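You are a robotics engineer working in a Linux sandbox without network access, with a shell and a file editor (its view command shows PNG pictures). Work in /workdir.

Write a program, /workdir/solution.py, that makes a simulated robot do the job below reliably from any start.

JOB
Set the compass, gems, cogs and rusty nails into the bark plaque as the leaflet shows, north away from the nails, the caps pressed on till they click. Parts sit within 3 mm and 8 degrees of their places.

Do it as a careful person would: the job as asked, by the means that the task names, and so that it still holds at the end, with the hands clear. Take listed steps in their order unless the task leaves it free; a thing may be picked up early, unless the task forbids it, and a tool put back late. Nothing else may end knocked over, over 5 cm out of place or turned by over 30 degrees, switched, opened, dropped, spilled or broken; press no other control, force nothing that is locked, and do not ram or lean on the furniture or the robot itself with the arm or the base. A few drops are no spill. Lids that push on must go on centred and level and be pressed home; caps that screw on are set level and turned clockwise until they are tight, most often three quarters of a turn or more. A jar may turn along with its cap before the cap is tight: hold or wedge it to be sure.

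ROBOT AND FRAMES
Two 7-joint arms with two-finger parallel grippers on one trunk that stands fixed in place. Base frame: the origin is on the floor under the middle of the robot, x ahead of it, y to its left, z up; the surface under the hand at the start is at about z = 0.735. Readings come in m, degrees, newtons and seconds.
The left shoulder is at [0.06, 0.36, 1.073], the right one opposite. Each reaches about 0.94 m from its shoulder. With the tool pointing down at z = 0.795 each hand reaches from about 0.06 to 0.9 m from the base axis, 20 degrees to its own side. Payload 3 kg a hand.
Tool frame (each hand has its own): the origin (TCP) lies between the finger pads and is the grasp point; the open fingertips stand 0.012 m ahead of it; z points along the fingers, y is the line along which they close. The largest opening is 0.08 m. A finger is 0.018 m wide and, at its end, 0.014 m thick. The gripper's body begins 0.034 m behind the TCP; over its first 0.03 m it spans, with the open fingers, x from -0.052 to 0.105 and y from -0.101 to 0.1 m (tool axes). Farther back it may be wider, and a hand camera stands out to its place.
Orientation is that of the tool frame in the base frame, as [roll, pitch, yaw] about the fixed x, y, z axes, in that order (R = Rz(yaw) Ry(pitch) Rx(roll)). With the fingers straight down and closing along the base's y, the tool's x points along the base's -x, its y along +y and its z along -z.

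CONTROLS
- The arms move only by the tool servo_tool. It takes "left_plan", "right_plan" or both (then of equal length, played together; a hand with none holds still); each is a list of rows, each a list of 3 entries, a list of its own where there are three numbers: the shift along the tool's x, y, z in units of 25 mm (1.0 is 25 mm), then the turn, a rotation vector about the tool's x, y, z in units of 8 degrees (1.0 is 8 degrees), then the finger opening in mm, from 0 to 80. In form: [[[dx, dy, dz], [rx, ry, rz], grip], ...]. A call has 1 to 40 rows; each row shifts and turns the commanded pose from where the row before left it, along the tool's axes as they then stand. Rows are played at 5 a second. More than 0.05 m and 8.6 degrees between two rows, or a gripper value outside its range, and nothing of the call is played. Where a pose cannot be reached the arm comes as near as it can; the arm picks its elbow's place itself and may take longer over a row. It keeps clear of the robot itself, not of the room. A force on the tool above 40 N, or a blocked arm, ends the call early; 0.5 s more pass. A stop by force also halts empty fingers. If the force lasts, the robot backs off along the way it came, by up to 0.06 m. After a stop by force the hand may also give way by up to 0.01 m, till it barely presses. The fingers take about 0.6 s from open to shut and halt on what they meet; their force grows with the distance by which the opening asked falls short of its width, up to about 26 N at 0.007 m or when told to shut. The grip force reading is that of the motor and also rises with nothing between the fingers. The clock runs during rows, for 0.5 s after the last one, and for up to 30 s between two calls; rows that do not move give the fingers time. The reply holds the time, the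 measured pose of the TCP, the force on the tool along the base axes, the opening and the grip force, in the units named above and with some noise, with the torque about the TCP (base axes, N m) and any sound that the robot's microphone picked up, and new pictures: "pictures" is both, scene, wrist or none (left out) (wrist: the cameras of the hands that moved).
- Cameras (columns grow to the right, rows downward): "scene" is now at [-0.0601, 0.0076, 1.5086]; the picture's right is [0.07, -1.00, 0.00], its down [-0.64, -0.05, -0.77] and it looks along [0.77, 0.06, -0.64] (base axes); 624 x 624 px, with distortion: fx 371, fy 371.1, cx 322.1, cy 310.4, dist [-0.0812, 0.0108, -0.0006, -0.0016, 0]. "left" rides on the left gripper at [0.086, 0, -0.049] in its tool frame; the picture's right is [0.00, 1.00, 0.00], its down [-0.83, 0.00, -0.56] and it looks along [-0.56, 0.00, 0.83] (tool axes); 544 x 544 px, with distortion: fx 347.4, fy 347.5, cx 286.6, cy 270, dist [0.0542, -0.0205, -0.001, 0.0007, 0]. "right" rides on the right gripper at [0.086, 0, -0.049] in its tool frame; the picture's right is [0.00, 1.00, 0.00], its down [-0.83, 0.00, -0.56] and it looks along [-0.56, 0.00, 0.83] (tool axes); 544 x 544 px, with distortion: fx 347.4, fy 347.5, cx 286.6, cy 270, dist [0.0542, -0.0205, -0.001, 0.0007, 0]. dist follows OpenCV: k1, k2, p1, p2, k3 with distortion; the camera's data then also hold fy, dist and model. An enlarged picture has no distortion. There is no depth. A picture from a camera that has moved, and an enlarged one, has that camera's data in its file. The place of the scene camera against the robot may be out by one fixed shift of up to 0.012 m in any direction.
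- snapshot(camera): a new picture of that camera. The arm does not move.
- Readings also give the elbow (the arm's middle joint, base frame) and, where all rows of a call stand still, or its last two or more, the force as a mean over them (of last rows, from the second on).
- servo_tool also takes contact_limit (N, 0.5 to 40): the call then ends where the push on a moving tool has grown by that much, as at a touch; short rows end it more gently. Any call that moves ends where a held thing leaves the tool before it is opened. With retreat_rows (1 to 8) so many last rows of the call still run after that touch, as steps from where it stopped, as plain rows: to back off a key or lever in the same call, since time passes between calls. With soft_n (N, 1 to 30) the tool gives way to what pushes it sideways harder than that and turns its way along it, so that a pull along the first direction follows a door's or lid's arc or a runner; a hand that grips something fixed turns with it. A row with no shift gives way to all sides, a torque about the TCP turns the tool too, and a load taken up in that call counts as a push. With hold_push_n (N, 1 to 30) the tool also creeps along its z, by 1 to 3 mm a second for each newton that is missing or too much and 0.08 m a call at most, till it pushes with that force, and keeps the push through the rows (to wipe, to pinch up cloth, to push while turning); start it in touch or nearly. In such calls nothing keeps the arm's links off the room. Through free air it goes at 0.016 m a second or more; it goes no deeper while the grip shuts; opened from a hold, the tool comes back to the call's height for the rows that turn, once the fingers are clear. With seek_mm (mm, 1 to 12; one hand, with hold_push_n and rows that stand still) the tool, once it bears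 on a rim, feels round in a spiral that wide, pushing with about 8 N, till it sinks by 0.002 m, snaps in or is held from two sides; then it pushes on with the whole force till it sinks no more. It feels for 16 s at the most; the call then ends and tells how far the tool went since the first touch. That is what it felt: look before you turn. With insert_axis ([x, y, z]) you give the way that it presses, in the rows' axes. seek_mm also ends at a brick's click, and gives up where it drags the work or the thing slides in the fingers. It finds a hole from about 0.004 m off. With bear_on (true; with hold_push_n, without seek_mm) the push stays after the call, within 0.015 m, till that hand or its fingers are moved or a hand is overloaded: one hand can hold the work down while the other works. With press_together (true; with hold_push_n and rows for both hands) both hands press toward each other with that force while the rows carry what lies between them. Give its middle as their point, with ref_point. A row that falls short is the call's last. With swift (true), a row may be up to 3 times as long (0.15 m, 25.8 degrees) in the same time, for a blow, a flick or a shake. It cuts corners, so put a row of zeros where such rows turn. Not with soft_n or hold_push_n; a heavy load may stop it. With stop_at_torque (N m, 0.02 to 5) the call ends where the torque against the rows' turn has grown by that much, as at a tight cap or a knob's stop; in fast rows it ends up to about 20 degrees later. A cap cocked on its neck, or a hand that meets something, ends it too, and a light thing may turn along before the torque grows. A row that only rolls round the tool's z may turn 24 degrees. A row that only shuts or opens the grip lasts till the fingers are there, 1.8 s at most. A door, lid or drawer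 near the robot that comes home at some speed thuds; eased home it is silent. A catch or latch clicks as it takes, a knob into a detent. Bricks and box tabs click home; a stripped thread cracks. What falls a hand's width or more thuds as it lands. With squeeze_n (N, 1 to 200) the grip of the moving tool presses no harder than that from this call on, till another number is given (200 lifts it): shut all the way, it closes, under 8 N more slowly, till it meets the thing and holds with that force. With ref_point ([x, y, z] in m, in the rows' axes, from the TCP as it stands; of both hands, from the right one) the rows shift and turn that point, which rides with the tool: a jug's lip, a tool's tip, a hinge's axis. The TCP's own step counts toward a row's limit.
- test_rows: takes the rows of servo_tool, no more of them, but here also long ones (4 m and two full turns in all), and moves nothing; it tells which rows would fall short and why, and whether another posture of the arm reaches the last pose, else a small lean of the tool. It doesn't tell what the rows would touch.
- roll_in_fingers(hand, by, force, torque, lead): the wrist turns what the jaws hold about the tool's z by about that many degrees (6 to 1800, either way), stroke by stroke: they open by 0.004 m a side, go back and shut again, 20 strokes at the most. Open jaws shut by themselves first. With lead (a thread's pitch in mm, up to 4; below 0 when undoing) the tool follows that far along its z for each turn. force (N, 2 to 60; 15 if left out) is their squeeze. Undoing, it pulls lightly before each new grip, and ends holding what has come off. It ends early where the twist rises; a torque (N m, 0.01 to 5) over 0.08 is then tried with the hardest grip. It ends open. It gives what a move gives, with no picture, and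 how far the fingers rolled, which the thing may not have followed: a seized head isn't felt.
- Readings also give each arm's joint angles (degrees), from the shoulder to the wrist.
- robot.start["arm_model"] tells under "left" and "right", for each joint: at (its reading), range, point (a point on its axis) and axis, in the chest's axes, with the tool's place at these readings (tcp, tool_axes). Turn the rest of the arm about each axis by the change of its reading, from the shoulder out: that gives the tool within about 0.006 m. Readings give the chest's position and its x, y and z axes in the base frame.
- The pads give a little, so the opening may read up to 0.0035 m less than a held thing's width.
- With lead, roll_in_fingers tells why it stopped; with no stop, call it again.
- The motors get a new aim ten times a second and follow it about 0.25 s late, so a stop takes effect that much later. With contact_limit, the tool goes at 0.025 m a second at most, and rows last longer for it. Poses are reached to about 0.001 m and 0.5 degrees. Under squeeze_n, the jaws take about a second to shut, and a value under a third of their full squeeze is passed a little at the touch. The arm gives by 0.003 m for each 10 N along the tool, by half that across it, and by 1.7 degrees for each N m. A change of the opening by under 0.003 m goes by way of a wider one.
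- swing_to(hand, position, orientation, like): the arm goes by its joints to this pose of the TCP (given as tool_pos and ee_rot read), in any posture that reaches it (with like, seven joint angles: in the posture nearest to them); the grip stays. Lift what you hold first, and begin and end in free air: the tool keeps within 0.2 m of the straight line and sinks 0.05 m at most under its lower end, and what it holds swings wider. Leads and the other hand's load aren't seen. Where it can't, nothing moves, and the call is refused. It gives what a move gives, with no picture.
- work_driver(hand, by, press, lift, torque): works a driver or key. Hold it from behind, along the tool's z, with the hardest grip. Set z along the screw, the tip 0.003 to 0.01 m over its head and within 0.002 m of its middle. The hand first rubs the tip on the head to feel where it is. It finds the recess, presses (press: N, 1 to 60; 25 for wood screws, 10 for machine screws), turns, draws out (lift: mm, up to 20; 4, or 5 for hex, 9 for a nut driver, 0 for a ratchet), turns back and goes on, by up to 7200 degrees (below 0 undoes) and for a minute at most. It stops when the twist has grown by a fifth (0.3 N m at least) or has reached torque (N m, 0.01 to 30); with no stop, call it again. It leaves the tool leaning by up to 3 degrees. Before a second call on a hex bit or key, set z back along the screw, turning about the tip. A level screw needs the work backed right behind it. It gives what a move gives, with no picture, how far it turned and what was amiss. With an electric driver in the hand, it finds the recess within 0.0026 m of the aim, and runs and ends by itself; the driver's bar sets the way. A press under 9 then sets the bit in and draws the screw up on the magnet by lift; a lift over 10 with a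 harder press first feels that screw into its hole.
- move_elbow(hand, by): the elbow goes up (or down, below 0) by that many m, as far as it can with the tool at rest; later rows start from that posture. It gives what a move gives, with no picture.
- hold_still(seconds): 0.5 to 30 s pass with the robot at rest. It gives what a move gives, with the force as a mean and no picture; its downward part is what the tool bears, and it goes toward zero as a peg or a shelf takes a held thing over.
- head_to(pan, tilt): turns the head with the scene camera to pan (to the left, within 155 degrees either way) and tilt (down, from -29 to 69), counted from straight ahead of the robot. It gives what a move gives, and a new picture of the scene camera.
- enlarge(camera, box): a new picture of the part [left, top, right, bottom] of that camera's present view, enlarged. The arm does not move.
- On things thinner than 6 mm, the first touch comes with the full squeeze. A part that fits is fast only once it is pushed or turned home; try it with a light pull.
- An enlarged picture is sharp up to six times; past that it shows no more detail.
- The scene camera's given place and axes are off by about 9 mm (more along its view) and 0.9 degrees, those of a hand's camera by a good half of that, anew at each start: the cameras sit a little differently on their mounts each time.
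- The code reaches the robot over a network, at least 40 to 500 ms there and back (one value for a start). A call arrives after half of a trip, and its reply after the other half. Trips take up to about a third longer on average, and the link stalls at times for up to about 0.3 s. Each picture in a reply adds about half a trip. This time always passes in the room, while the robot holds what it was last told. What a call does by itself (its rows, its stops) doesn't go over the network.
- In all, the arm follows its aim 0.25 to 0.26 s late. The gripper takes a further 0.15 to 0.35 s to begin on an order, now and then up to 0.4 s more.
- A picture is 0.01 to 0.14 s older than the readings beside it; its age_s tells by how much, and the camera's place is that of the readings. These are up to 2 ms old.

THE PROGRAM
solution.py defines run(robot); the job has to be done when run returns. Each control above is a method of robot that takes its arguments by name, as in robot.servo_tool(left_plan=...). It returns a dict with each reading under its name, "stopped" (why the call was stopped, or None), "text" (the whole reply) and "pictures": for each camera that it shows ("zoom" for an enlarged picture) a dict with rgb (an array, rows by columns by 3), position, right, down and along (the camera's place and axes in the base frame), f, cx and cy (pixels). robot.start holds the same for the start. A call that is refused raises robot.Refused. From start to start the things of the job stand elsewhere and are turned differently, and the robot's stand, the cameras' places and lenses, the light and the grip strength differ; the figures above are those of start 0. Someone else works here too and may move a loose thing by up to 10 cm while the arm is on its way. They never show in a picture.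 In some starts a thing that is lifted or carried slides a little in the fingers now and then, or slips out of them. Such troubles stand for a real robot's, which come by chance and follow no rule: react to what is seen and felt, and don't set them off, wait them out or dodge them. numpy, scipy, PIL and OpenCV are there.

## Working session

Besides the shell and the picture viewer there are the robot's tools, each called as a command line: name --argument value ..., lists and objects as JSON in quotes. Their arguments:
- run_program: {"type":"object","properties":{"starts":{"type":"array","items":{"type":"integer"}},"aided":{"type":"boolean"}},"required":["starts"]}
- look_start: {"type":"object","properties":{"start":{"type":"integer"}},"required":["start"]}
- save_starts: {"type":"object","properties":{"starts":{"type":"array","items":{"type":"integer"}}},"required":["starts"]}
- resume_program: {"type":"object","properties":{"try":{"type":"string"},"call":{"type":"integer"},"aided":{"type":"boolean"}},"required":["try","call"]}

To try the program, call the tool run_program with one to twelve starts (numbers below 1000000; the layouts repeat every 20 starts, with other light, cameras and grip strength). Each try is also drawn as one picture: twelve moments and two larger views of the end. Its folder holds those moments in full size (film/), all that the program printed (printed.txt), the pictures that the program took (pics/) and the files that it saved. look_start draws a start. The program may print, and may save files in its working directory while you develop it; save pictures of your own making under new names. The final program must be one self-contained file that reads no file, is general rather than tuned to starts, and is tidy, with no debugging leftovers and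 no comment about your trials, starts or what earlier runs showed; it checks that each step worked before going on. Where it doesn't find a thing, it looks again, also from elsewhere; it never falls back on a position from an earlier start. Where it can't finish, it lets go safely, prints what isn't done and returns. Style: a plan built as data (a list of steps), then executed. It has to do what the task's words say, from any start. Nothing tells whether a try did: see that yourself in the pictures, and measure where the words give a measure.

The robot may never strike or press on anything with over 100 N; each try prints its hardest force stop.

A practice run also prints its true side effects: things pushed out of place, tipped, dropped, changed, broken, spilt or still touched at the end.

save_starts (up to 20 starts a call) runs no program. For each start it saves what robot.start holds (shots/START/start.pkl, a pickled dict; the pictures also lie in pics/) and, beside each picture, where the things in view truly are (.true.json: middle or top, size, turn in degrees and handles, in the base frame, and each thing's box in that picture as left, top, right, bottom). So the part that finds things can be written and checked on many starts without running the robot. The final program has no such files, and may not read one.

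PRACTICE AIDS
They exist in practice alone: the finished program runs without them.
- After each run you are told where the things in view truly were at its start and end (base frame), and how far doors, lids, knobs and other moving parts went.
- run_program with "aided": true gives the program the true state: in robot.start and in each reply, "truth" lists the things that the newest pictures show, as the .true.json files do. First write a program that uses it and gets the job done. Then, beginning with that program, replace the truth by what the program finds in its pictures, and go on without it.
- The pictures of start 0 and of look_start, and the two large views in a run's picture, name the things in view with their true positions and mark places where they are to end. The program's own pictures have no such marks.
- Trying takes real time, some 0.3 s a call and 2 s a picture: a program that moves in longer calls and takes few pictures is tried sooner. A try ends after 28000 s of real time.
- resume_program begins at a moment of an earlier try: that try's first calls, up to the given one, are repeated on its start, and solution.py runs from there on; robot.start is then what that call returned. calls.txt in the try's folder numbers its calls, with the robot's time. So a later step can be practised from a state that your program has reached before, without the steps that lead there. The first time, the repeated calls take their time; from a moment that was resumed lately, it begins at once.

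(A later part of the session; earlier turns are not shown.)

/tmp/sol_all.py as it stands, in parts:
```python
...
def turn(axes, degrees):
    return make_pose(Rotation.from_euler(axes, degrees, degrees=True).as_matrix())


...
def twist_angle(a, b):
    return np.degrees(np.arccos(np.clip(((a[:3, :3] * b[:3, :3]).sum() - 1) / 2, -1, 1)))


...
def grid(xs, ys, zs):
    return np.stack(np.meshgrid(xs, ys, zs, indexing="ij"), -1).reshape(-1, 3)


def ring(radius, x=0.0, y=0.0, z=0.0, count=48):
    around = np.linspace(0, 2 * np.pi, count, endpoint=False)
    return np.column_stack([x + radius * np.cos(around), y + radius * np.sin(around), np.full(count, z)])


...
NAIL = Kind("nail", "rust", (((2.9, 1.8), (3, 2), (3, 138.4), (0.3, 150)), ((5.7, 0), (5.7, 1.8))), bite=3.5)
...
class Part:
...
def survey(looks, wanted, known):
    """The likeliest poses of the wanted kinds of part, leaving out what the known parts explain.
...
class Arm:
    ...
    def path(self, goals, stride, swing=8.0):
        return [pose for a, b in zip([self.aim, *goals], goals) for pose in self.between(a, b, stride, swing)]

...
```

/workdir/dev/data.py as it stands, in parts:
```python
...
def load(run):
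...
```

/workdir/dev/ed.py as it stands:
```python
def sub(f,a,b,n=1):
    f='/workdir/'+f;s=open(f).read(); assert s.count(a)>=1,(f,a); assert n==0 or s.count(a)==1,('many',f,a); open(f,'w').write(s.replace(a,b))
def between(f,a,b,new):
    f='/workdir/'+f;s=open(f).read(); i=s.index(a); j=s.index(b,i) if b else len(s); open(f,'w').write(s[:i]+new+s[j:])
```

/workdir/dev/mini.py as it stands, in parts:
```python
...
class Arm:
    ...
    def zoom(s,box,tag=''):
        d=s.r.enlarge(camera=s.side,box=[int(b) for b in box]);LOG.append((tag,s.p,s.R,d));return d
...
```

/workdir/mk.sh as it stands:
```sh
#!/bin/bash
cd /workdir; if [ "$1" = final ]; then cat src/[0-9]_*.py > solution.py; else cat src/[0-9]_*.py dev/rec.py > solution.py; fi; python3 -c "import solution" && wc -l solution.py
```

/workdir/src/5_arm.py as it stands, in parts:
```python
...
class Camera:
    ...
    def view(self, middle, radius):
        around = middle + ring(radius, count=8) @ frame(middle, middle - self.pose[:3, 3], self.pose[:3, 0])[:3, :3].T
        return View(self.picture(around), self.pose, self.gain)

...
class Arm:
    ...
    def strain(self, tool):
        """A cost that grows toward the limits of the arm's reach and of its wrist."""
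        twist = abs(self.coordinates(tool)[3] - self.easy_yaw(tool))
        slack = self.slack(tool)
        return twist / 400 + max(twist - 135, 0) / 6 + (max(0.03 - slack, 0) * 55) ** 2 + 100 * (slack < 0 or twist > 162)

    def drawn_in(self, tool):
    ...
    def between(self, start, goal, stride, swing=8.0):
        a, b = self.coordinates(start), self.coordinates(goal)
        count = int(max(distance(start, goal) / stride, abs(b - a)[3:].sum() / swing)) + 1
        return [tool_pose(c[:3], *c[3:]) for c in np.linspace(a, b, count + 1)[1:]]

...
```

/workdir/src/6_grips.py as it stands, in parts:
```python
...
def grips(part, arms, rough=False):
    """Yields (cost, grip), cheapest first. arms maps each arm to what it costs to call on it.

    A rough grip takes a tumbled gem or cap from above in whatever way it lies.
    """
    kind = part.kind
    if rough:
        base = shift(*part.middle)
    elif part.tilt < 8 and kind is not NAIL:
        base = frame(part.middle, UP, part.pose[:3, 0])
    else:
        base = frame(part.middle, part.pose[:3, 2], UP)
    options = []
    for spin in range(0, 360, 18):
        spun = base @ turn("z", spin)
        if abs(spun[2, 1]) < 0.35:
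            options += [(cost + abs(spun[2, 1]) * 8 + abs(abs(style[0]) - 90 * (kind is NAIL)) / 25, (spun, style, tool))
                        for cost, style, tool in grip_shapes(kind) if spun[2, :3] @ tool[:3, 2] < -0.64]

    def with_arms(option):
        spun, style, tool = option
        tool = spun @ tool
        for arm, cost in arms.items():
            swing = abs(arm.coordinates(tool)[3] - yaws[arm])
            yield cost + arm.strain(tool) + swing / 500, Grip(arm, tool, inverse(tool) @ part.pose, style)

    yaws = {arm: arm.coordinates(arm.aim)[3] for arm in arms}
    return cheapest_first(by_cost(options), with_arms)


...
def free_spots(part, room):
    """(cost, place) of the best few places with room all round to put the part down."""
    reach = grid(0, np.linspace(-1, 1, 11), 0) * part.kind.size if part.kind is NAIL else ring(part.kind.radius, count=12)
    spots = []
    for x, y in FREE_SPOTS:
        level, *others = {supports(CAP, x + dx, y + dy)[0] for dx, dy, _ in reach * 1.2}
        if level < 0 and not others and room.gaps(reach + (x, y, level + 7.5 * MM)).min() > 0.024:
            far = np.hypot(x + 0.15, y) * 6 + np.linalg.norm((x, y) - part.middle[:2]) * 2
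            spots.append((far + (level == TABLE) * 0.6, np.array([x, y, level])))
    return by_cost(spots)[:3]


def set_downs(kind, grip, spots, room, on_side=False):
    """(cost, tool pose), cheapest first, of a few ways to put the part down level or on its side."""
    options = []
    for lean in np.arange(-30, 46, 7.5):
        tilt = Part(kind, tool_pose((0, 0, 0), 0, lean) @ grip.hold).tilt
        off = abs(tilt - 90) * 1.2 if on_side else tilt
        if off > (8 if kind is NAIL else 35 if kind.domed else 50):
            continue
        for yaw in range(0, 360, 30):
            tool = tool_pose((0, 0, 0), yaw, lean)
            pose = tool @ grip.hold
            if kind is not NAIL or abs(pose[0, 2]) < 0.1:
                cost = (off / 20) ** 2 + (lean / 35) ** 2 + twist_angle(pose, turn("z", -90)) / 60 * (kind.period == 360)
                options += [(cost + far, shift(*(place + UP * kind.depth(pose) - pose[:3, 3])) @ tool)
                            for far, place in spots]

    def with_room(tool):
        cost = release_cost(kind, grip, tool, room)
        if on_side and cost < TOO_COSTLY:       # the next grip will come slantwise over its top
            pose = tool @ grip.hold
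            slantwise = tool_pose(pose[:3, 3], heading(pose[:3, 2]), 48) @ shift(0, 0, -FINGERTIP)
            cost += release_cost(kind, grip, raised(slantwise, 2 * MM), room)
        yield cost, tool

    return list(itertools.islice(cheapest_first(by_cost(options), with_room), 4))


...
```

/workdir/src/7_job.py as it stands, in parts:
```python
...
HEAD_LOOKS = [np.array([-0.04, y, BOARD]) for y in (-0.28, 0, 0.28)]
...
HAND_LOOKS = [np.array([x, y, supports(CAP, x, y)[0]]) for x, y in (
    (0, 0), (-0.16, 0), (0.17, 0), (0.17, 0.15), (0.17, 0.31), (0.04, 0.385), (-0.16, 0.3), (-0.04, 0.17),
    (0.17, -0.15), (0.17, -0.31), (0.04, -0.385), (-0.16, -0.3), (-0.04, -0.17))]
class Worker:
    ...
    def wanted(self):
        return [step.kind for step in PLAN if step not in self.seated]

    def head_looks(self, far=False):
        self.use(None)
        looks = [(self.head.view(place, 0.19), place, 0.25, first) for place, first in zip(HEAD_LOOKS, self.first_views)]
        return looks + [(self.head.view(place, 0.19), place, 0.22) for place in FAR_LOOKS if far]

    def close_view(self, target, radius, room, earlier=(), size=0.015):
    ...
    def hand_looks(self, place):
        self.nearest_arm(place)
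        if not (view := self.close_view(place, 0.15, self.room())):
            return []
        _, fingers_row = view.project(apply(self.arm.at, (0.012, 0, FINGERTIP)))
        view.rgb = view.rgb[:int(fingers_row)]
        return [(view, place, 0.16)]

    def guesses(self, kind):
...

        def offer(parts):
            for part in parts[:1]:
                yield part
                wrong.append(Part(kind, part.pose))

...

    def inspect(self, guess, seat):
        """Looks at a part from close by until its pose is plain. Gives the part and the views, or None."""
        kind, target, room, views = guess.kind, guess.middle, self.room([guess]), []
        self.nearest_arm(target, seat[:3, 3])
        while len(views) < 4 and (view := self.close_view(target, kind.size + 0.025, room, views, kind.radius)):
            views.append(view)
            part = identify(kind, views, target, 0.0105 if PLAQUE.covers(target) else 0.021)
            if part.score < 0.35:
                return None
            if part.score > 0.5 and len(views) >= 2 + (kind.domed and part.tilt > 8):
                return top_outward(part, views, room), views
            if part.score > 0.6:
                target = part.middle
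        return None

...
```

```bash
cd /workdir/dev; python3 anom.py '027_*' | cut -c1-170; python3 - <<'E'
import glob,os,cv2,numpy as np
ims=[]
for r in sorted(glob.glob('/workdir/runs/027_*')):
    import pickle
    L=pickle.load(open(r+'/log.pkl','rb'));fs=sorted(glob.glob(f'{r}/pics/*zoom.png'),key=lambda f:int(os.path.basename(f).split('_')[0]))
    v=[v for v in L['views'] if 'review' in v['by'] and v['cam']=='scene' and 'look_at_seat' not in v['by']][-1]
    im=cv2.resize(cv2.imread(fs[v['i']])[60:560,60:560],(400,400),interpolation=cv2.INTER_AREA);cv2.putText(im,r[-7:],(3,16),0,.55,(0,255,255),1);ims.append(im)
cv2.imwrite('/workdir/z.png',np.vstack([np.hstack(ims[:3]),np.hstack(ims[3:])]))
E
```

```text
== 027_start42 END t 698.3 cpu 71.576940862 zooms 112
  large cog onto its pin #0 t=246.4 call=145
      SEEK the right tool went since the first touch: [-0.0006, 0.0, -0.0147] stopped in row 6 (right hand): it sank and bears again, or is held from two sides; the comma
  small cog onto its pin #0 t=338.1 call=206
     ! attempt the small cog is no longer where it was
  small cog onto its pin #1 t=366.5 call=225
     < held_fit small cog [ -89.1 -316.2 27.3] T1 yaw40 s0.83 | err [ 0.9 -0.2 0.3] T0 yaw160.0 moved [ 0. -0. -0.3] 5.2deg [0.2s z65]
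  nail into the south groove #0 t=629.3 call=397
     < held_fit nail [ 75.9 200.6 38. ] T0 yaw-90 s0.48 | err [-0.1 -0.4 0. ] T1 yaw-90.0 moved [ 0.2 -0.1 0.1] 0.2deg [0.1s z105]
     < held_fit nail [-92.5 2.7 32.6] T0 yaw89 s0.47 | err [ 0.5 0.7 -0.4] T1 yaw90.0 moved [ 0.1 -0.1 0. ] 0.1deg [0.1s z107]
== 027_start43 END t 597.1 cpu 60.073911887 zooms 105
  teal gem into its pocket #0 t=48.0 call=28
      SEEK the right tool went since the first touch: [-0.0028, -0.0022, 0.0] stopped in row 6 (right hand): it sank and bears again, or is held from two sides; the comma
  bezel into its pocket #0 t=140.8 call=89
     < held_fit brass bezel [-153.3 -224.5 25.5] T34 yaw4 s0.85 | err [0.7 0.5 0.5] T34 yaw148.0 moved [ 0.9 -0.2 -1.2] 1.0deg [0.1s z31]
  compass into the bezel #0 t=181.3 call=118
     < held_fit compass [ 56.7 -314. 30.9] T1 yaw-34 s0.69 | err [-0.3 0. -0.1] T0 yaw-38.0 moved [-0. -0.3 -0.4] 6.7deg [0.3s z38]
== 027_start45 END t 711.0 cpu 59.914360449 zooms 111
  cap onto the pin of the medium cog #0 t=438.1 call=275
     ! attempt the cap is no longer where it was
  cap onto the pin of the medium cog #1 t=462.3 call=294
== 027_start55 END t 721.9 cpu 85.626122186 zooms 120
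  teal gem into its pocket #0 t=49.6 call=30
     < choose left [175.3 5.5 -21.2 0. -15. 0. ] style (-15.0, 0.0, 3.0) open 30 direct=False [7.9s z16]
     < held_fit teal gem [185.3 3.1 15.1] T130 yaw-24 s0.62 | err [ 6.3 0.1 -1.9] T126 yaw96.0 moved [-6. -0.1 1.8] 0.4deg [0.1s z18]
  teal gem into its pocket #1 t=123.3 call=61
     < choose left [-75.8 120.5 -4.7 -1.6 43.7 0. ] style (-45.0, 0.0, 0.0) open 30 direct=False [9.0s z21]
  teal gem into its pocket #2 t=173.1 call=88
  bezel into its pocket #0 t=241.5 call=147
     ! attempt the brass bezel is no longer where it was
  bezel into its pocket #1 t=273.2 call=167
== 027_start66 END t 919.4 cpu 154.440797702 zooms 149
  bezel into its pocket #0 t=146.4 call=90
      SEEK the right tool went since the first touch: [0.0021, 0.0015, -0.0003]
  compass into the bezel #0 t=206.6 call=126
     < choose right [ 164.9 -260.6 -8.1 0.6 -3.3 0. ] style (-45.0, 0.0, 0.0) open 52 direct=False [2.7s z37]
  compass into the bezel #1 t=248.4 call=150
     < held_fit compass [-110.4 -116.8 28.6] T0 yaw-58 s0.73 | err [0.6 0.2 0.6] T0 yaw-57.0 moved [-0. 0.1 2. ] 1.4deg [0.3s z43]
  cap onto the pin of the large cog #0 t=421.9 call=274
      id cap [152.3 245.7 -15.6] T0 yaw-0 s0.00 | err [30.3 39.7 -0.6] T0 yaw99.0 [0.5s z68]
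  cap onto the pin of the small cog #0 t=518.3 call=340
      id cap [-100.3 52.9 8.7] T73 yaw8 s0.55 | err [-107.3 24.9 -6.3] T0 yaw99.0 [0.6s z84]
      id cap [-100.3 52.9 8.7] T73 yaw8 s0.55 | err [-107.3 24.9 -6.3] T0 yaw99.0 [0.5s z85]
      id cap [-110.4 50.3 8.9] T110 yaw88 s0.42 | err [-117.4 22.3 -6.1] T0 yaw99.0 [0.4s z85]
      id cap [-106.6 46.2 -3.7] T70 yaw8 s0.36 | err [-113.6 18.2 -18.7] T0 yaw99.0 [2.1s z85]
      id cap [-110.4 50.3 8.9] T110 yaw88 s0.42 | err [-117.4 22.3 -6.1] T0 yaw99.0 [0.3s z86]
      id cap [-113.8 43.2 7.3] T96 yaw94 s0.53 | err [-120.8 15.2 -7.7] T0 yaw99.0 [0.3s z86]
      id cap [-104.3 46.3 6. ] T0 yaw-0 s0.20 | err [-111.3 18.3 -9. ] T0 yaw99.0 [2.1s z86]
      id cap [-114. 53. 7.7] T90 yaw-115 s0.58 | err [-121. 25. -7.3] T0 yaw99.0 [0.4s z90]
      id cap [-114. 53. 7.7] T90 yaw-115 s0.58 | err [-121. 25. -7.3] T0 yaw99.0 [0.3s z91]
      id cap [-105.3 56.7 8. ] T77 yaw-12 s0.51 | err [-112.3 28.7 -7. ] T0 yaw99.0 [0.5s z91]
      id cap [-105.6 51. 0.8] T69 yaw-12 s0.39 | err [-112.6 23. -14.2] T0 yaw99.0 [1.6s z91]
      id cap [-105.3 56.7 8. ] T77 yaw-12 s0.51 | err [-112.3 28.7 -7. ] T0 yaw99.0 [0.5s z92]
      id cap [-97.7 44. 9.6] T62 yaw17 s0.50 | err [-104.7 16. -5.4] T0 yaw99.0 [0.6s z92]
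      id cap [-106. 48. -4.2] T66 yaw-13 s0.34 | err [-113. 20. -19.2] T0 yaw99.0 [2.2s z92]
      id cap [-42.9 60.3 9.5] T69 yaw80 s0.44 | err [-49.9 32.3 -5.5] T0 yaw99.0 [0.4s z100]
      id cap [-42.9 60.3 9.5] T69 yaw80 s0.44 | err [-49.9 32.3 -5.5] T0 yaw99.0 [0.3s z101]
      id cap [-44.6 50.3 8.2] T88 yaw-105 s0.48 | err [-51.6 22.3 -6.8] T0 yaw99.0 [0.3s z101]
      id cap [-37.4 50.9 -6.6] T73 yaw78 s0.35 | err [-44.4 22.9 -21.6] T0 yaw99.0 [1.3s z101]
      id cap [-44.6 50.3 8.2] T88 yaw-105 s0.48 | err [-51.6 22.3 -6.8] T0 yaw99.0 [0.4s z102]
      id cap [-32.3 58. 8.2] T129 yaw-25 s0.29 | err [-39.3 30. -6.8] T0 yaw99.0 [0.4s z102]
      id cap [-33.3 57.9 7.7] T95 yaw-95 s0.20 | err [-40.3 29.9 -7.3] T0 yaw99.0 [1.8s z102]
      id cap [-100.9 54.5 8.7] T78 yaw9 s0.56 | err [-107.9 26.5 -6.3] T0 yaw99.0 [0.4s z104]
      id cap [-100.9 54.5 8.7] T78 yaw9 s0.56 | err [-107.9 26.5 -6.3] T0 yaw99.0 [0.5s z105]
      id cap [-107.8 52.6 8.2] T148 yaw-98 s0.47 | err [-114.8 24.6 -6.8] T0 yaw99.0 [0.4s z105]
      id cap [-100.9 54.2 8.6] T78 yaw8 s0.29 | err [-107.9 26.2 -6.4] T0 yaw99.0 [1.7s z105]
     < choose left [167. 95.6 -24.1 0. -7.5 0. ] style (-7.5, 0.0, -6.0) open 23 direct=False [10.6s z109]
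     < held_fit cap [161.2 94.9 15.5] T87 yaw-177 s0.56 | err [ 0.2 -0.1 -0.5] T88 yaw91.0 moved [-0.3 -0.1 -2.4] 0.3deg [0.1s z111]
  cap onto the pin of the small cog #1 t=665.4 call=428
     < choose left [-110.7 117.7 -5.9 -120.4 44.4 -0. ] style (-45.0, 1.2, 3.0) open 23 direct=False [22.8s z114]
     < held_fit cap [-109.7 120.1 29.1] T91 yaw-122 s0.68 | err [-0.7 -0.9 -3.9] T90 yaw-30.0 moved [-3.3 -0.1 1.1] 0.5deg [0.1s z116]
  cap onto the pin of the small cog #2 t=729.2 call=456
== 027_start69 END t 773.4 cpu 117.905233106 zooms 126
  compass into the bezel #0 t=185.8 call=114
     ! attempt the compass is no longer where it was
  compass into the bezel #1 t=207.1 call=132
     ! attempt the right arm stopped in row 9 (right hand): the held thing left the tool; the commanded pose is now the measured one
  compass into the bezel #2 t=253.4 call=159
  small cog onto its pin #0 t=405.3 call=249
      id small cog [-149.4 -65. -26.4] T89 yaw24 s0.79 | err [-0.4 -3. 1.6] T90 yaw-89.0 [3.4s z71]
     < choose right [-160.8 -62.4 -24.6 180.3 46.4 -0. ] style (-45.0, 1.2, -6.0) open 34 direct=False [3.1s z72]
     < held_fit small cog [-148.4 -62.4 18.2] T92 yaw95 s0.63 | err [ 0.6 -0.4 2.2] T90 yaw-90.0 moved [ 1.4 -0.1 -1.4] 0.5deg [0.2s z74]
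  small cog onto its pin #1 t=453.4 call=273
```

View /workdir/z.png

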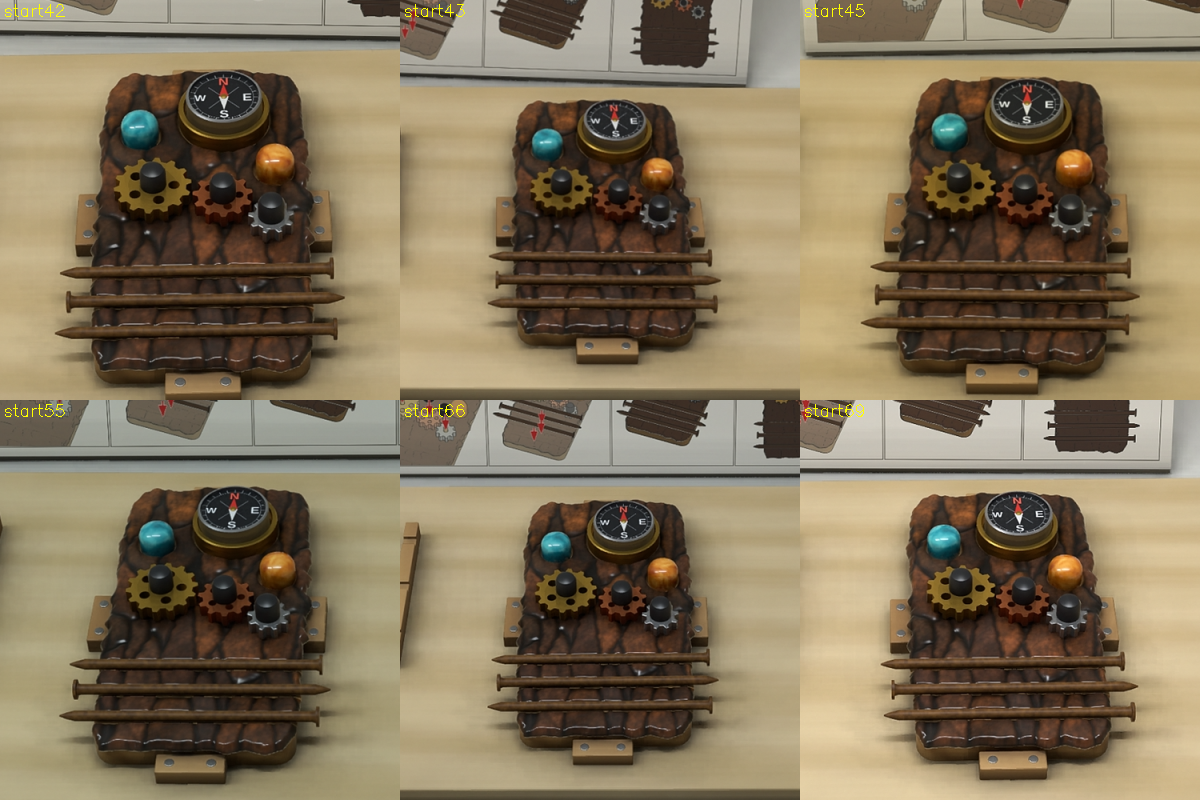

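```bash
cd /workdir; awk 'length>120{print FILENAME":"FNR": "length}' src/*.py; sed -n 125,215p src/2_vision.py; python3 -m pyflakes --version; python3 -m pycodestyle --version
```

```text
src/5_arm.py:118: 122
src/6_grips.py:83: 121
src/6_grips.py:139: 122
src/6_grips.py:161: 121
src/7_job.py:101: 121
BARE_GROOVE = 3.8 * MM


def plaque_edges():
    rows = [edges_of(ring(*spot, count=40)) for spot in BARE_SPOTS]
    rows += [(x + side * BARE_GROOVE, y, -2.5 * MM, 0, side, 0)
             for x in GROOVES for side in (-1, 1) for y in np.linspace(-0.05, 0.05, 16)]
    return np.vstack(rows)


def match_plaque(view, span, yaws, heights=(0,), cell=2 * MM):
    """How well and where, within span of the origin, the plaque's pattern shows."""
    def detail(image):
        return np.float32(image - blur(image, 0.02 / cell))

    xs = np.arange(-span - 0.13, span + 0.13, cell)
    inner, green = xs[:round(0.26 / cell)] + span, np.sqrt(blur(view.rgb[..., 1], 1))
    planes = [grid(xs, xs, z).reshape(len(xs), -1, 3) for z in heights]
    flats = [detail(view.sample(green, plane)) * view.shows(plane) for plane in planes]
    best = (-1, None)
    for yaw in yaws:
        x, y, _ = apply(turn("z", -yaw), grid(inner, inner, 0)).T
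        light = (abs(x) > 0.112) | (abs(y) > 0.059) | (abs(x[:, None] - GROOVES) < BARE_GROOVE).any(1)
        for radius, spot_x, spot_y, _ in BARE_SPOTS:
            light |= np.hypot(x - spot_x, y - spot_y) < radius
        pattern = detail(blur(np.float32(light).reshape(len(inner), -1), 1))
        for z, flat in zip(heights, flats):
            _, score, _, (column, row) = cv2.minMaxLoc(cv2.matchTemplate(flat, pattern, cv2.TM_CCOEFF_NORMED))
            if score > best[0]:
                best = score, shift(row * cell - span, column * cell - span, z) @ turn("z", yaw)
    return best


def colour_gain(views):
    """The gains that give the board beside the plaque its proper colour."""
    beside = grid(np.linspace(-0.12, 0.12, 30), (-0.11, -0.095, -0.08, 0.08, 0.095, 0.11), BOARD)
    colours = np.vstack([view.sample(view.rgb, beside[None])[0][view.shows(beside)] for view in views]) + 1
    return BOARD_COLOUR / np.median(colours / colours[:, 1:2], axis=0) / np.percentile(colours[:, 1], 70)


def calibrate(shots, plaque, mount, plaque_leeway, mount_leeway):
    """Fits the plaque's pose in the base frame and a camera's pose on its carrier.

    The shots are pairs of a picture and the carrier's pose. Gives both poses, the camera's
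    colour gain and the share of the plaque's edges that lie where they should.
    """
    edges = plaque_edges()
    views = [View(picture, inverse(plaque) @ carrier @ mount) for picture, carrier in shots]
    rough = [match_plaque(view, 0.08, range(-4, 5, 2), np.arange(-24, 25, 6) * MM, MM)[1] for view in views]
    leeway, drift = np.concatenate([plaque_leeway, mount_leeway]), np.zeros(12)
    for reach in np.array([0, 3, 3, 2, 1.5, 1.5, 1.2]) * MM:
        gain, equations = colour_gain(views), []
        for view, seen in zip(views, rough):
            light = np.float32(np.sqrt(np.maximum(view.rgb @ (gain * (-0.1, 1, -0.8)), 0)) / 8)
            normals, offsets, weights = view.find_edges(edges, reach or MM, light)
            if not reach:
                offsets = ((apply(seen, edges[:, :3]) - edges[:, :3]) * normals).sum(1)
                weights = view.shows(edges[:, :3])
            by_camera = twist_rows(edges[:, :3], normals, view.eye).reshape(-1, 3) @ view.pose[:3, :3]
            equations.append(np.column_stack([twist_rows(edges[:, :3], normals, 0), -by_camera.reshape(-1, 6),
                                              offsets, weights]))
        table = np.vstack(equations)
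        step = solve(table[:, :12], table[:, 12], table[:, 13], leeway, drift, (reach or 8 * MM) / 4)
        drift += step
        plaque, mount = plaque @ nudged(np.eye(4), step[:6]), mount @ nudged(np.eye(4), step[6:])
        for view, (_, carrier) in zip(views, shots):
            view.pose = inverse(plaque) @ carrier @ mount
    agreement = min(np.average(abs(rows[:, 12]) < 0.6 * MM, weights=rows[:, 13] + 1e-9) for rows in equations)
    return plaque, mount, gain, agreement


def plaque_drift(before, now, cell=0.5 * MM):
    """How the plaque has slid between its cleats since the same view before; None if it is hidden."""
    xs, ys = np.arange(-0.112, 0.112, cell), np.arange(-0.058, 0.058, cell)
    flat = [view.from_above(view.tones[..., 0], xs, ys, 0) for view in (before, now)]
    old, new = (np.uint8(np.clip(128 + 200 * (blur(image, 1.5) - blur(image, 8)), 0, 255)) for image in flat)
    marks = cv2.goodFeaturesToTrack(old, 400, 0.01, 7)
    moved, found, error = cv2.calcOpticalFlowPyrLK(old, new, marks, None, winSize=(17, 17), maxLevel=1)
    kept = (found[:, 0] > 0) & (error[:, 0] < 10)
    if kept.sum() < 20:
        return None
    start, end = (points[kept, 0, ::-1] * cell + (xs[0], ys[0]) for points in (marks, moved))
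    slide = np.median(end - start, axis=0)
    rows = np.column_stack([np.tile(np.eye(2), (len(start), 1)), (start[:, ::-1] * (-1, 1)).ravel()])
    x, y, spin = solve(rows, (end - start - slide).ravel(), np.ones(len(rows)), np.array([MM, MM, 0.01]),
                       np.zeros(3), 0.3 * MM)
    return shift(*(slide + (x, y))) @ turn("z", np.degrees(spin))
python3.13: No module named pyflakes
python3.13: No module named pycodestyle
```

```bash
cd /workdir/dev; python3 - <<'E'
from ed import *
sub('src/5_arm.py','''        return twist / 400 + max(twist - 135, 0) / 6 + (max(0.03 - slack, 0) * 55) ** 2 + 100 * (slack < 0 or twist > 162)
''','''        beyond = slack < 0 or twist > 162
        return twist / 400 + max(twist - 135, 0) / 6 + (max(0.03 - slack, 0) * 55) ** 2 + 100 * beyond
''')
sub('src/6_grips.py','''    options = []
    for spin in range(0, 360, 18):
''','''    options, square = [], 90 if kind is NAIL else 0
    for spin in range(0, 360, 18):
''')
sub('src/6_grips.py','abs(abs(style[0]) - 90 * (kind is NAIL))','abs(abs(style[0]) - square)')
sub('src/6_grips.py','''    reach = grid(0, np.linspace(-1, 1, 11), 0) * part.kind.size if part.kind is NAIL else ring(part.kind.radius, count=12)
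    spots = []
''','''    kind, spots = part.kind, []
    reach = grid(0, np.linspace(-1, 1, 11), 0) * kind.size if kind is NAIL else ring(kind.radius, count=12)
''')
sub('src/6_grips.py','''                cost = (off / 20) ** 2 + (lean / 35) ** 2 + twist_angle(pose, turn("z", -90)) / 60 * (kind.period == 360)
''','''                left_to_turn = twist_angle(pose, turn("z", -90)) if kind.period == 360 else 0
                cost = (off / 20) ** 2 + (lean / 35) ** 2 + left_to_turn / 60
''')
sub('src/7_job.py','''        looks = [(self.head.view(place, 0.19), place, 0.25, first) for place, first in zip(HEAD_LOOKS, self.first_views)]
''','''        looks = [(self.head.view(place, 0.19), place, 0.25, first)
                 for place, first in zip(HEAD_LOOKS, self.first_views)]
''')
between('src/7_job.py','        def offer(parts):','    def inspect(','''        def offer(parts, count):
            for part in [part for part in parts if part.kind is kind][:count]:
                yield part
                wrong.append(Part(kind, part.pose))

        yield from offer(self.loose, 1)
        wrong.clear()       # someone may have moved it just a little
        for far in (False, True):
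            self.loose = survey(self.head_looks(far), self.wanted(), [*self.seated.values(), *wrong])
            yield from offer(self.loose, 2)
        for place in HAND_LOOKS:
            known = [*self.seated.values(), *(part for part in self.loose if part.kind is not kind), *wrong]
            yield from offer(survey(self.hand_looks(place), [kind] * 2, known), 2)

''')
E
cd ..; ./mk.sh
```

```text
1916 solution.py
```

run_program --starts '[40,50,51,52,56,57,58,59]' --aided true

```text
start 40: the program ran to its end; ended at 839 s after 472 calls; force stops 0; side effects: none; picture: runs/028_start40/film.png
truly, at the start (base frame, m): brass bezel middle [0.47, -0.092, 0.756], turned 40.0 degrees; large compass middle [0.754, -0.263, 0.761], turned -65.0 degrees; teal resin gem middle [0.663, -0.136, 0.762], turned 168.0 degrees; orange resin gem middle [0.744, -0.094, 0.762], turned -89.0 degrees; large brass cog middle [0.466, 0.079, 0.75], turned 22.0 degrees; medium copper cog middle [0.594, -0.094, 0.757], turned 135.0 degrees; small steel cog middle [0.483, -0.219, 0.757], turned 64.0 degrees; long rusty nail middle [0.602, 0.225, 0.768], turned -90.0 degrees; long rusty nail middle [0.65, 0.225, 0.768], turned -90.0 degrees; long rusty nail middle [0.698, 0.225, 0.768], turned -90.0 degrees; black dome cap middle [0.433, -0.024, 0.742], turned 26.0 degrees; black dome cap middle [0.596, 0.125, 0.76], turned -129.0 degrees; black dome cap middle [0.544, 0.122, 0.76], turned 124.0 degrees; bark plaque middle [0.622, 0.025, 0.772], turned -90.0 degrees; plaque work board middle [0.627, 0.025, 0.751], turned -90.0 degrees
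truly, at the end (base frame, m): brass bezel middle [0.694, 0.013, 0.776], turned 12.0 degrees; large compass middle [0.694, 0.013, 0.784], turned -90.0 degrees; teal resin gem middle [0.68, 0.063, 0.779], turned 168.0 degrees; orange resin gem middle [0.649, -0.016, 0.779], turned -90.0 degrees; large brass cog middle [0.63, 0.054, 0.779], turned -85.0 degrees; medium copper cog middle [0.621, 0.014, 0.779], turned -90.0 degrees; small steel cog middle [0.605, -0.013, 0.779], turned 70.0 degrees; long rusty nail middle [0.572, 0.028, 0.775], turned 90.0 degrees; long rusty nail middle [0.551, 0.023, 0.775], turned -90.0 degrees; long rusty nail middle [0.531, 0.029, 0.775], turned 90.0 degrees; black dome cap middle [0.605, -0.013, 0.79], turned 25.0 degrees; black dome cap middle [0.621, 0.014, 0.79], turned -129.0 degrees; black dome cap middle [0.631, 0.054, 0.79], turned 124.0 degrees; blue work t-shirt middle [0.629, 0.551, 0.785], its own corners (two of the hem, then the upper outer ends) [[0.586, 0.453, 0.741], [0.605, 0.485, 0.74], [0.669, 0.455, 0.769], [0.654, 0.455, 0.743]], the middle of its top edge [0.651, 0.61, 0.818], 12% lying open; washing basket middle [0.635, 0.555, 0.777], turned 180.0 degrees; folded blue t-shirt middle [0.664, -0.524, 0.764], turned -89.0 degrees
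The plaque is complete.

start 50: the program ran to its end; ended at 617 s after 443 calls; force stops 0; side effects: none; picture: runs/028_start50/film.png
truly, at the start (base frame, m): brass bezel middle [0.748, 0.118, 0.759], turned -179.0 degrees; large compass middle [0.735, -0.231, 0.761], turned -90.0 degrees; teal resin gem middle [0.465, -0.212, 0.744], turned 126.0 degrees; orange resin gem middle [0.559, -0.173, 0.762], turned 174.0 degrees; large brass cog middle [0.618, -0.365, 0.757], turned 34.0 degrees; medium copper cog middle [0.458, -0.072, 0.739], turned 45.0 degrees; small steel cog middle [0.676, -0.192, 0.757], turned -61.0 degrees; long rusty nail middle [0.602, 0.175, 0.768], turned -90.0 degrees; long rusty nail middle [0.65, 0.175, 0.768], turned -90.0 degrees; long rusty nail middle [0.698, 0.175, 0.768], turned -90.0 degrees; black dome cap middle [0.71, 0.056, 0.76], turned -32.0 degrees; black dome cap middle [0.566, 0.107, 0.76], turned -94.0 degrees; black dome cap middle [0.609, 0.29, 0.76], turned 70.0 degrees; bark plaque middle [0.622, -0.025, 0.772], turned -90.0 degrees; plaque work board middle [0.627, -0.025, 0.751], turned -90.0 degrees; blue work t-shirt middle [0.629, 0.501, 0.785], its own corners (two of the hem, then the upper outer ends) [[0.586, 0.403, 0.741], [0.605, 0.435, 0.74], [0.669, 0.405, 0.769], [0.654, 0.405, 0.743]], the middle of its top edge [0.651, 0.56, 0.818], 12% lying open
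truly, at the end (base frame, m): brass bezel middle [0.695, -0.038, 0.776], turned -161.0 degrees; large compass middle [0.695, -0.038, 0.784], turned -90.0 degrees; teal resin gem middle [0.68, 0.011, 0.779], turned 126.0 degrees; orange resin gem middle [0.651, -0.066, 0.779], turned 174.0 degrees; large brass cog middle [0.631, 0.003, 0.779], turned -90.0 degrees; medium copper cog middle [0.621, -0.037, 0.779], turned -90.0 degrees; small steel cog middle [0.606, -0.064, 0.779], turned -50.0 degrees; long rusty nail middle [0.551, -0.028, 0.775], turned -90.0 degrees; long rusty nail middle [0.531, -0.023, 0.775], turned 90.0 degrees; long rusty nail middle [0.573, -0.023, 0.775], turned 90.0 degrees; black dome cap middle [0.621, -0.037, 0.79], turned -20.0 degrees; black dome cap middle [0.605, -0.064, 0.79], turned -76.0 degrees; black dome cap middle [0.631, 0.002, 0.79], turned 55.0 degrees; blue work t-shirt middle [0.629, 0.501, 0.785], its own corners (two of the hem, then the upper outer ends) [[0.586, 0.403, 0.741], [0.605, 0.435, 0.74], [0.669, 0.405, 0.769], [0.654, 0.405, 0.743]], the middle of its top edge [0.651, 0.56, 0.818], 12% lying open; washing basket middle [0.635, 0.505, 0.777], turned 180.0 degrees; folded blue t-shirt middle [0.664, -0.574, 0.764], turned -89.0 degrees
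The plaque is complete.

start 51: the program ran to its end; ended at 679 s after 469 calls; force stops 0; side effects: none; picture: runs/028_start51/film.png
truly, at the start (base frame, m): brass bezel middle [0.676, -0.195, 0.759], turned -22.0 degrees; large compass middle [0.625, -0.095, 0.761], turned -159.0 degrees; teal resin gem middle [0.692, -0.009, 0.762], turned -145.0 degrees; orange resin gem middle [0.448, 0.196, 0.744], turned 65.0 degrees; large brass cog middle [0.444, -0.092, 0.739], turned -4.0 degrees; medium copper cog middle [0.759, -0.024, 0.757], turned -174.0 degrees; small steel cog middle [0.58, -0.225, 0.757], turned 93.0 degrees; long rusty nail middle [0.602, 0.325, 0.768], turned -90.0 degrees; long rusty nail middle [0.65, 0.325, 0.768], turned -90.0 degrees; long rusty nail middle [0.698, 0.325, 0.768], turned -90.0 degrees; black dome cap middle [0.736, 0.392, 0.76], turned 74.0 degrees; black dome cap middle [0.743, 0.275, 0.76], turned 167.0 degrees; black dome cap middle [0.432, 0.344, 0.742], turned -61.0 degrees; bark plaque middle [0.622, 0.125, 0.772], turned -90.0 degrees; plaque work board middle [0.627, 0.125, 0.751], turned -90.0 degrees; blue work t-shirt middle [0.629, 0.651, 0.785], its own corners (two of the hem, then the upper outer ends) [[0.586, 0.553, 0.741], [0.605, 0.585, 0.74], [0.669, 0.555, 0.769], [0.654, 0.555, 0.743]], the middle of its top edge [0.651, 0.71, 0.818], 12% lying open
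truly, at the end (base frame, m): brass bezel middle [0.693, 0.113, 0.776], turned -26.0 degrees; large compass middle [0.694, 0.112, 0.784], turned -90.0 degrees; teal resin gem middle [0.68, 0.161, 0.779], turned -146.0 degrees; orange resin gem middle [0.651, 0.084, 0.779], turned 64.0 degrees; large brass cog middle [0.629, 0.152, 0.779], turned -90.0 degrees; medium copper cog middle [0.621, 0.112, 0.779], turned -89.0 degrees; small steel cog middle [0.606, 0.086, 0.779], turned 72.0 degrees; long rusty nail middle [0.572, 0.126, 0.775], turned 90.0 degrees; long rusty nail middle [0.551, 0.121, 0.775], turned -89.0 degrees; long rusty nail middle [0.53, 0.127, 0.775], turned 90.0 degrees; black dome cap middle [0.605, 0.086, 0.79], turned 89.0 degrees; black dome cap middle [0.63, 0.152, 0.79], turned 149.0 degrees; black dome cap middle [0.621, 0.113, 0.79], turned -94.0 degrees; blue work t-shirt middle [0.629, 0.651, 0.785], its own corners (two of the hem, then the upper outer ends) [[0.586, 0.553, 0.741], [0.605, 0.585, 0.74], [0.669, 0.555, 0.769], [0.654, 0.555, 0.743]], the middle of its top edge [0.651, 0.71, 0.818], 12% lying open; folded blue t-shirt middle [0.664, -0.424, 0.764], turned -89.0 degrees; washing basket middle [0.635, 0.655, 0.777], turned 180.0 degrees
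The plaque is complete.

start 52: the program ran to its end; ended at 731 s after 468 calls; force stops 0; side effects: none; picture: runs/028_start52/film.png
truly, at the start (base frame, m): brass bezel middle [0.713, -0.115, 0.759], turned 104.0 degrees; large compass middle [0.679, -0.264, 0.761], turned 47.0 degrees; teal resin gem middle [0.769, -0.23, 0.762], turned -165.0 degrees; orange resin gem middle [0.693, -0.204, 0.762], turned 125.0 degrees; large brass cog middle [0.637, -0.079, 0.757], turned 110.0 degrees; medium copper cog middle [0.519, -0.219, 0.757], turned -102.0 degrees; small steel cog middle [0.443, -0.083, 0.739], turned -89.0 degrees; long rusty nail middle [0.602, 0.225, 0.768], turned -90.0 degrees; long rusty nail middle [0.65, 0.225, 0.768], turned -90.0 degrees; long rusty nail middle [0.698, 0.225, 0.768], turned -90.0 degrees; black dome cap middle [0.495, 0.123, 0.76], turned 0.0 degrees; black dome cap middle [0.464, 0.164, 0.743], turned 90.0 degrees; blue work t-shirt middle [0.629, 0.552, 0.785], its own corners (two of the hem, then the upper outer ends) [[0.586, 0.453, 0.741], [0.604, 0.485, 0.74], [0.669, 0.455, 0.769], [0.654, 0.455, 0.743]], the middle of its top edge [0.65, 0.61, 0.818], 12% lying open; bark plaque middle [0.622, 0.025, 0.772], turned -90.0 degrees; washing basket middle [0.635, 0.555, 0.777], turned -180.0 degrees; plaque work board middle [0.627, 0.025, 0.751], turned -90.0 degrees
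truly, at the end (base frame, m): brass bezel middle [0.693, 0.013, 0.776], turned 103.0 degrees; large compass middle [0.694, 0.013, 0.784], turned -90.0 degrees; teal resin gem middle [0.68, 0.062, 0.779], turned -165.0 degrees; orange resin gem middle [0.649, -0.016, 0.779], turned 125.0 degrees; large brass cog middle [0.63, 0.053, 0.779], turned -90.0 degrees; medium copper cog middle [0.621, 0.014, 0.779], turned -90.0 degrees; small steel cog middle [0.604, -0.013, 0.779], turned -90.0 degrees; long rusty nail middle [0.551, 0.023, 0.775], turned -90.0 degrees; long rusty nail middle [0.53, 0.028, 0.775], turned 90.0 degrees; long rusty nail middle [0.572, 0.028, 0.775], turned 90.0 degrees; black dome cap middle [0.621, 0.014, 0.79], turned 121.0 degrees; black dome cap middle [0.63, 0.053, 0.79], turned 0.0 degrees; black dome cap middle [0.604, -0.013, 0.79], turned 143.0 degrees; blue work t-shirt middle [0.629, 0.552, 0.785], its own corners (two of the hem, then the upper outer ends) [[0.586, 0.453, 0.741], [0.604, 0.485, 0.74], [0.669, 0.455, 0.769], [0.654, 0.455, 0.743]], the middle of its top edge [0.65, 0.61, 0.818], 12% lying open; washing basket middle [0.635, 0.555, 0.777], turned -180.0 degrees; folded blue t-shirt middle [0.664, -0.524, 0.764], turned -89.0 degrees
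The plaque is complete.

start 56: the program ran to its end; ended at 721 s after 486 calls; force stops 0; side effects: none; picture: runs/028_start56/film.png
truly, at the start (base frame, m): brass bezel middle [0.605, -0.147, 0.759], turned 55.0 degrees; large compass middle [0.655, -0.231, 0.761], turned -157.0 degrees; teal resin gem middle [0.487, 0.105, 0.744], turned -58.0 degrees; orange resin gem middle [0.8, -0.128, 0.762], turned 131.0 degrees; large brass cog middle [0.648, -0.299, 0.757], turned -164.0 degrees; medium copper cog middle [0.703, -0.385, 0.757], turned 92.0 degrees; small steel cog middle [0.798, -0.221, 0.757], turned -61.0 degrees; long rusty nail middle [0.652, 0.175, 0.768], turned -90.0 degrees; long rusty nail middle [0.7, 0.175, 0.768], turned -90.0 degrees; long rusty nail middle [0.748, 0.175, 0.768], turned -90.0 degrees; black dome cap middle [0.618, 0.108, 0.76], turned 46.0 degrees; black dome cap middle [0.52, 0.155, 0.742], turned -90.0 degrees; black dome cap middle [0.491, 0.058, 0.742], turned 119.0 degrees; bark plaque middle [0.672, -0.025, 0.772], turned -90.0 degrees; plaque work board middle [0.677, -0.025, 0.751], turned -90.0 degrees
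truly, at the end (base frame, m): brass bezel middle [0.743, -0.036, 0.776], turned 57.0 degrees; large compass middle [0.743, -0.037, 0.784], turned -89.0 degrees; teal resin gem middle [0.729, 0.013, 0.779], turned -57.0 degrees; orange resin gem middle [0.699, -0.066, 0.779], turned 131.0 degrees; large brass cog middle [0.68, 0.004, 0.779], turned -90.0 degrees; medium copper cog middle [0.67, -0.036, 0.779], turned -90.0 degrees; small steel cog middle [0.655, -0.063, 0.779], turned -50.0 degrees; long rusty nail middle [0.6, -0.028, 0.775], turned -90.0 degrees; long rusty nail middle [0.579, -0.022, 0.775], turned 90.0 degrees; long rusty nail middle [0.622, -0.022, 0.775], turned 90.0 degrees; black dome cap middle [0.655, -0.063, 0.79], turned 45.0 degrees; black dome cap middle [0.671, -0.036, 0.79], turned -102.0 degrees; black dome cap middle [0.68, 0.003, 0.79], turned 119.0 degrees; blue work t-shirt middle [0.679, 0.502, 0.785], its own corners (two of the hem, then the upper outer ends) [[0.636, 0.403, 0.741], [0.654, 0.435, 0.74], [0.719, 0.405, 0.769], [0.704, 0.405, 0.743]], the middle of its top edge [0.7, 0.56, 0.818], 12% lying open; washing basket middle [0.685, 0.505, 0.777], turned -180.0 degrees; folded blue t-shirt middle [0.714, -0.574, 0.764], turned -89.0 degrees
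bezel into its pocket: the brass bezel slipped out of the fingers
The plaque is complete.

start 57: the program ran to its end; ended at 886 s after 507 calls; force stops 0; side effects: none; picture: runs/028_start57/film.png
truly, at the start (base frame, m): brass bezel middle [0.542, -0.072, 0.741], turned -126.0 degrees; large compass middle [0.806, -0.09, 0.761], turned 118.0 degrees; teal resin gem middle [0.868, -0.201, 0.762], turned 19.0 degrees; orange resin gem middle [0.515, 0.01, 0.746], turned 104.0 degrees; large brass cog middle [0.774, -0.29, 0.757], turned 94.0 degrees; medium copper cog middle [0.675, -0.246, 0.757], turned 90.0 degrees; small steel cog middle [0.611, -0.243, 0.757], turned 73.0 degrees; long rusty nail middle [0.702, 0.225, 0.768], turned -90.0 degrees; long rusty nail middle [0.75, 0.225, 0.768], turned -90.0 degrees; long rusty nail middle [0.798, 0.225, 0.768], turned -90.0 degrees; black dome cap middle [0.828, 0.235, 0.76], turned 114.0 degrees; black dome cap middle [0.616, 0.329, 0.76], turned -17.0 degrees; black dome cap middle [0.689, 0.333, 0.76], turned -37.0 degrees; bark plaque middle [0.722, 0.025, 0.772], turned -90.0 degrees; blue work t-shirt middle [0.729, 0.552, 0.785], its own corners (two of the hem, then the upper outer ends) [[0.686, 0.453, 0.741], [0.704, 0.485, 0.74], [0.769, 0.455, 0.769], [0.754, 0.455, 0.743]], the middle of its top edge [0.75, 0.61, 0.818], 12% lying open; plaque work board middle [0.727, 0.025, 0.751], turned -90.0 degrees
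truly, at the end (base frame, m): brass bezel middle [0.795, 0.013, 0.776], turned 130.0 degrees; large compass middle [0.796, 0.012, 0.784], turned -90.0 degrees; teal resin gem middle [0.78, 0.061, 0.779], turned 37.0 degrees; orange resin gem middle [0.75, -0.017, 0.779], turned 162.0 degrees; large brass cog middle [0.73, 0.053, 0.779], turned -90.0 degrees; medium copper cog middle [0.722, 0.013, 0.779], turned -90.0 degrees; small steel cog middle [0.706, -0.014, 0.779], turned 70.0 degrees; long rusty nail middle [0.651, 0.022, 0.775], turned -90.0 degrees; long rusty nail middle [0.672, 0.027, 0.775], turned 90.0 degrees; long rusty nail middle [0.63, 0.026, 0.775], turned 90.0 degrees; black dome cap middle [0.73, 0.053, 0.79], turned 114.0 degrees; black dome cap middle [0.721, 0.013, 0.79], turned -35.0 degrees; black dome cap middle [0.706, -0.014, 0.79], turned -55.0 degrees; blue work t-shirt middle [0.729, 0.552, 0.785], its own corners (two of the hem, then the upper outer ends) [[0.686, 0.453, 0.741], [0.704, 0.485, 0.74], [0.769, 0.455, 0.769], [0.754, 0.455, 0.743]], the middle of its top edge [0.75, 0.61, 0.818], 12% lying open; washing basket middle [0.735, 0.555, 0.777], turned -180.0 degrees; folded blue t-shirt middle [0.764, -0.524, 0.764], turned -89.0 degrees
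The plaque is complete.

start 58: the program ran to its end; ended at 811 s after 508 calls; force stops 0; side effects: none; picture: runs/028_start58/film.png
truly, at the start (base frame, m): brass bezel middle [0.587, -0.099, 0.759], turned 147.0 degrees; large compass middle [0.804, -0.105, 0.761], turned -174.0 degrees; teal resin gem middle [0.81, 0.167, 0.762], turned -42.0 degrees; orange resin gem middle [0.626, -0.253, 0.762], turned 110.0 degrees; large brass cog middle [0.737, -0.241, 0.757], turned -175.0 degrees; medium copper cog middle [0.55, 0.008, 0.739], turned 146.0 degrees; small steel cog middle [0.554, -0.166, 0.739], turned -61.0 degrees; long rusty nail middle [0.702, 0.275, 0.768], turned -90.0 degrees; long rusty nail middle [0.75, 0.275, 0.768], turned -90.0 degrees; long rusty nail middle [0.798, 0.275, 0.768], turned -90.0 degrees; black dome cap middle [0.855, 0.253, 0.76], turned -41.0 degrees; black dome cap middle [0.672, 0.316, 0.76], turned -16.0 degrees; black dome cap middle [0.585, 0.149, 0.76], turned -24.0 degrees; bark plaque middle [0.722, 0.075, 0.772], turned -90.0 degrees; plaque work board middle [0.727, 0.075, 0.751], turned -90.0 degrees; folded blue t-shirt middle [0.764, -0.474, 0.764], turned -89.0 degrees
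truly, at the end (base frame, m): brass bezel middle [0.794, 0.063, 0.776], turned 145.0 degrees; large compass middle [0.795, 0.063, 0.784], turned -90.0 degrees; teal resin gem middle [0.779, 0.111, 0.779], turned -40.0 degrees; orange resin gem middle [0.749, 0.034, 0.779], turned 110.0 degrees; large brass cog middle [0.729, 0.103, 0.779], turned -90.0 degrees; medium copper cog middle [0.72, 0.063, 0.779], turned -90.0 degrees; small steel cog middle [0.704, 0.036, 0.779], turned -10.0 degrees; long rusty nail middle [0.65, 0.072, 0.775], turned -90.0 degrees; long rusty nail middle [0.671, 0.078, 0.775], turned 90.0 degrees; long rusty nail middle [0.629, 0.077, 0.775], turned 90.0 degrees; black dome cap middle [0.704, 0.036, 0.79], turned -112.0 degrees; black dome cap middle [0.729, 0.103, 0.79], turned -16.0 degrees; black dome cap middle [0.72, 0.063, 0.79], turned -23.0 degrees; blue work t-shirt middle [0.729, 0.602, 0.785], its own corners (two of the hem, then the upper outer ends) [[0.686, 0.503, 0.741], [0.704, 0.535, 0.74], [0.769, 0.505, 0.769], [0.754, 0.505, 0.743]], the middle of its top edge [0.75, 0.66, 0.818], 12% lying open; washing basket middle [0.735, 0.605, 0.777], turned -180.0 degrees; folded blue t-shirt middle [0.764, -0.474, 0.764], turned -89.0 degrees
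bezel into its pocket: the left arm stopped in row 9 (left hand): the held thing left the tool; the commanded pose is now the measured one
bezel into its pocket: the brass bezel is no longer where it was
large cog onto its pin: the right arm stopped in row 9 (right hand): the held thing left the tool; the commanded pose is now the measured one
The plaque is complete.

start 59: the program ran to its end; ended at 699 s after 437 calls; force stops 0; side effects: none; picture: runs/028_start59/film.png
truly, at the start (base frame, m): brass bezel middle [0.432, -0.015, 0.741], turned 106.0 degrees; large compass middle [0.605, -0.05, 0.761], turned -29.0 degrees; teal resin gem middle [0.573, -0.18, 0.762], turned -109.0 degrees; orange resin gem middle [0.58, -0.232, 0.762], turned 83.0 degrees; large brass cog middle [0.478, 0.263, 0.757], turned 35.0 degrees; medium copper cog middle [0.679, 0.024, 0.757], turned -178.0 degrees; small steel cog middle [0.626, -0.21, 0.757], turned 32.0 degrees; long rusty nail middle [0.602, 0.325, 0.768], turned -90.0 degrees; long rusty nail middle [0.65, 0.325, 0.768], turned -90.0 degrees; long rusty nail middle [0.698, 0.325, 0.768], turned -90.0 degrees; black dome cap middle [0.48, 0.319, 0.76], turned 68.0 degrees; black dome cap middle [0.525, 0.409, 0.76], turned -149.0 degrees; black dome cap middle [0.766, 0.332, 0.76], turned -101.0 degrees; bark plaque middle [0.622, 0.125, 0.772], turned -90.0 degrees; plaque work board middle [0.627, 0.125, 0.751], turned -90.0 degrees; folded blue t-shirt middle [0.664, -0.424, 0.764], turned -89.0 degrees
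truly, at the end (base frame, m): brass bezel middle [0.692, 0.115, 0.776], turned 126.0 degrees; large compass middle [0.693, 0.115, 0.784], turned -91.0 degrees; teal resin gem middle [0.678, 0.165, 0.779], turned -108.0 degrees; orange resin gem middle [0.649, 0.085, 0.779], turned 84.0 degrees; large brass cog middle [0.627, 0.154, 0.779], turned -91.0 degrees; medium copper cog middle [0.619, 0.114, 0.779], turned -89.0 degrees; small steel cog middle [0.604, 0.087, 0.779], turned -9.0 degrees; long rusty nail middle [0.549, 0.122, 0.775], turned -89.0 degrees; long rusty nail middle [0.528, 0.127, 0.775], turned 91.0 degrees; long rusty nail middle [0.57, 0.127, 0.775], turned 92.0 degrees; black dome cap middle [0.604, 0.087, 0.79], turned 20.0 degrees; black dome cap middle [0.628, 0.154, 0.79], turned -148.0 degrees; black dome cap middle [0.619, 0.115, 0.79], turned -153.0 degrees; blue work t-shirt middle [0.629, 0.652, 0.785], its own corners (two of the hem, then the upper outer ends) [[0.586, 0.553, 0.741], [0.604, 0.585, 0.74], [0.669, 0.555, 0.769], [0.654, 0.555, 0.743]], the middle of its top edge [0.65, 0.71, 0.818], 12% lying open; folded blue t-shirt middle [0.664, -0.424, 0.764], turned -89.0 degrees; washing basket middle [0.635, 0.655, 0.777], turned -180.0 degrees
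cap onto the pin of the medium cog: the cap is no longer where it was
The plaque is complete.
```

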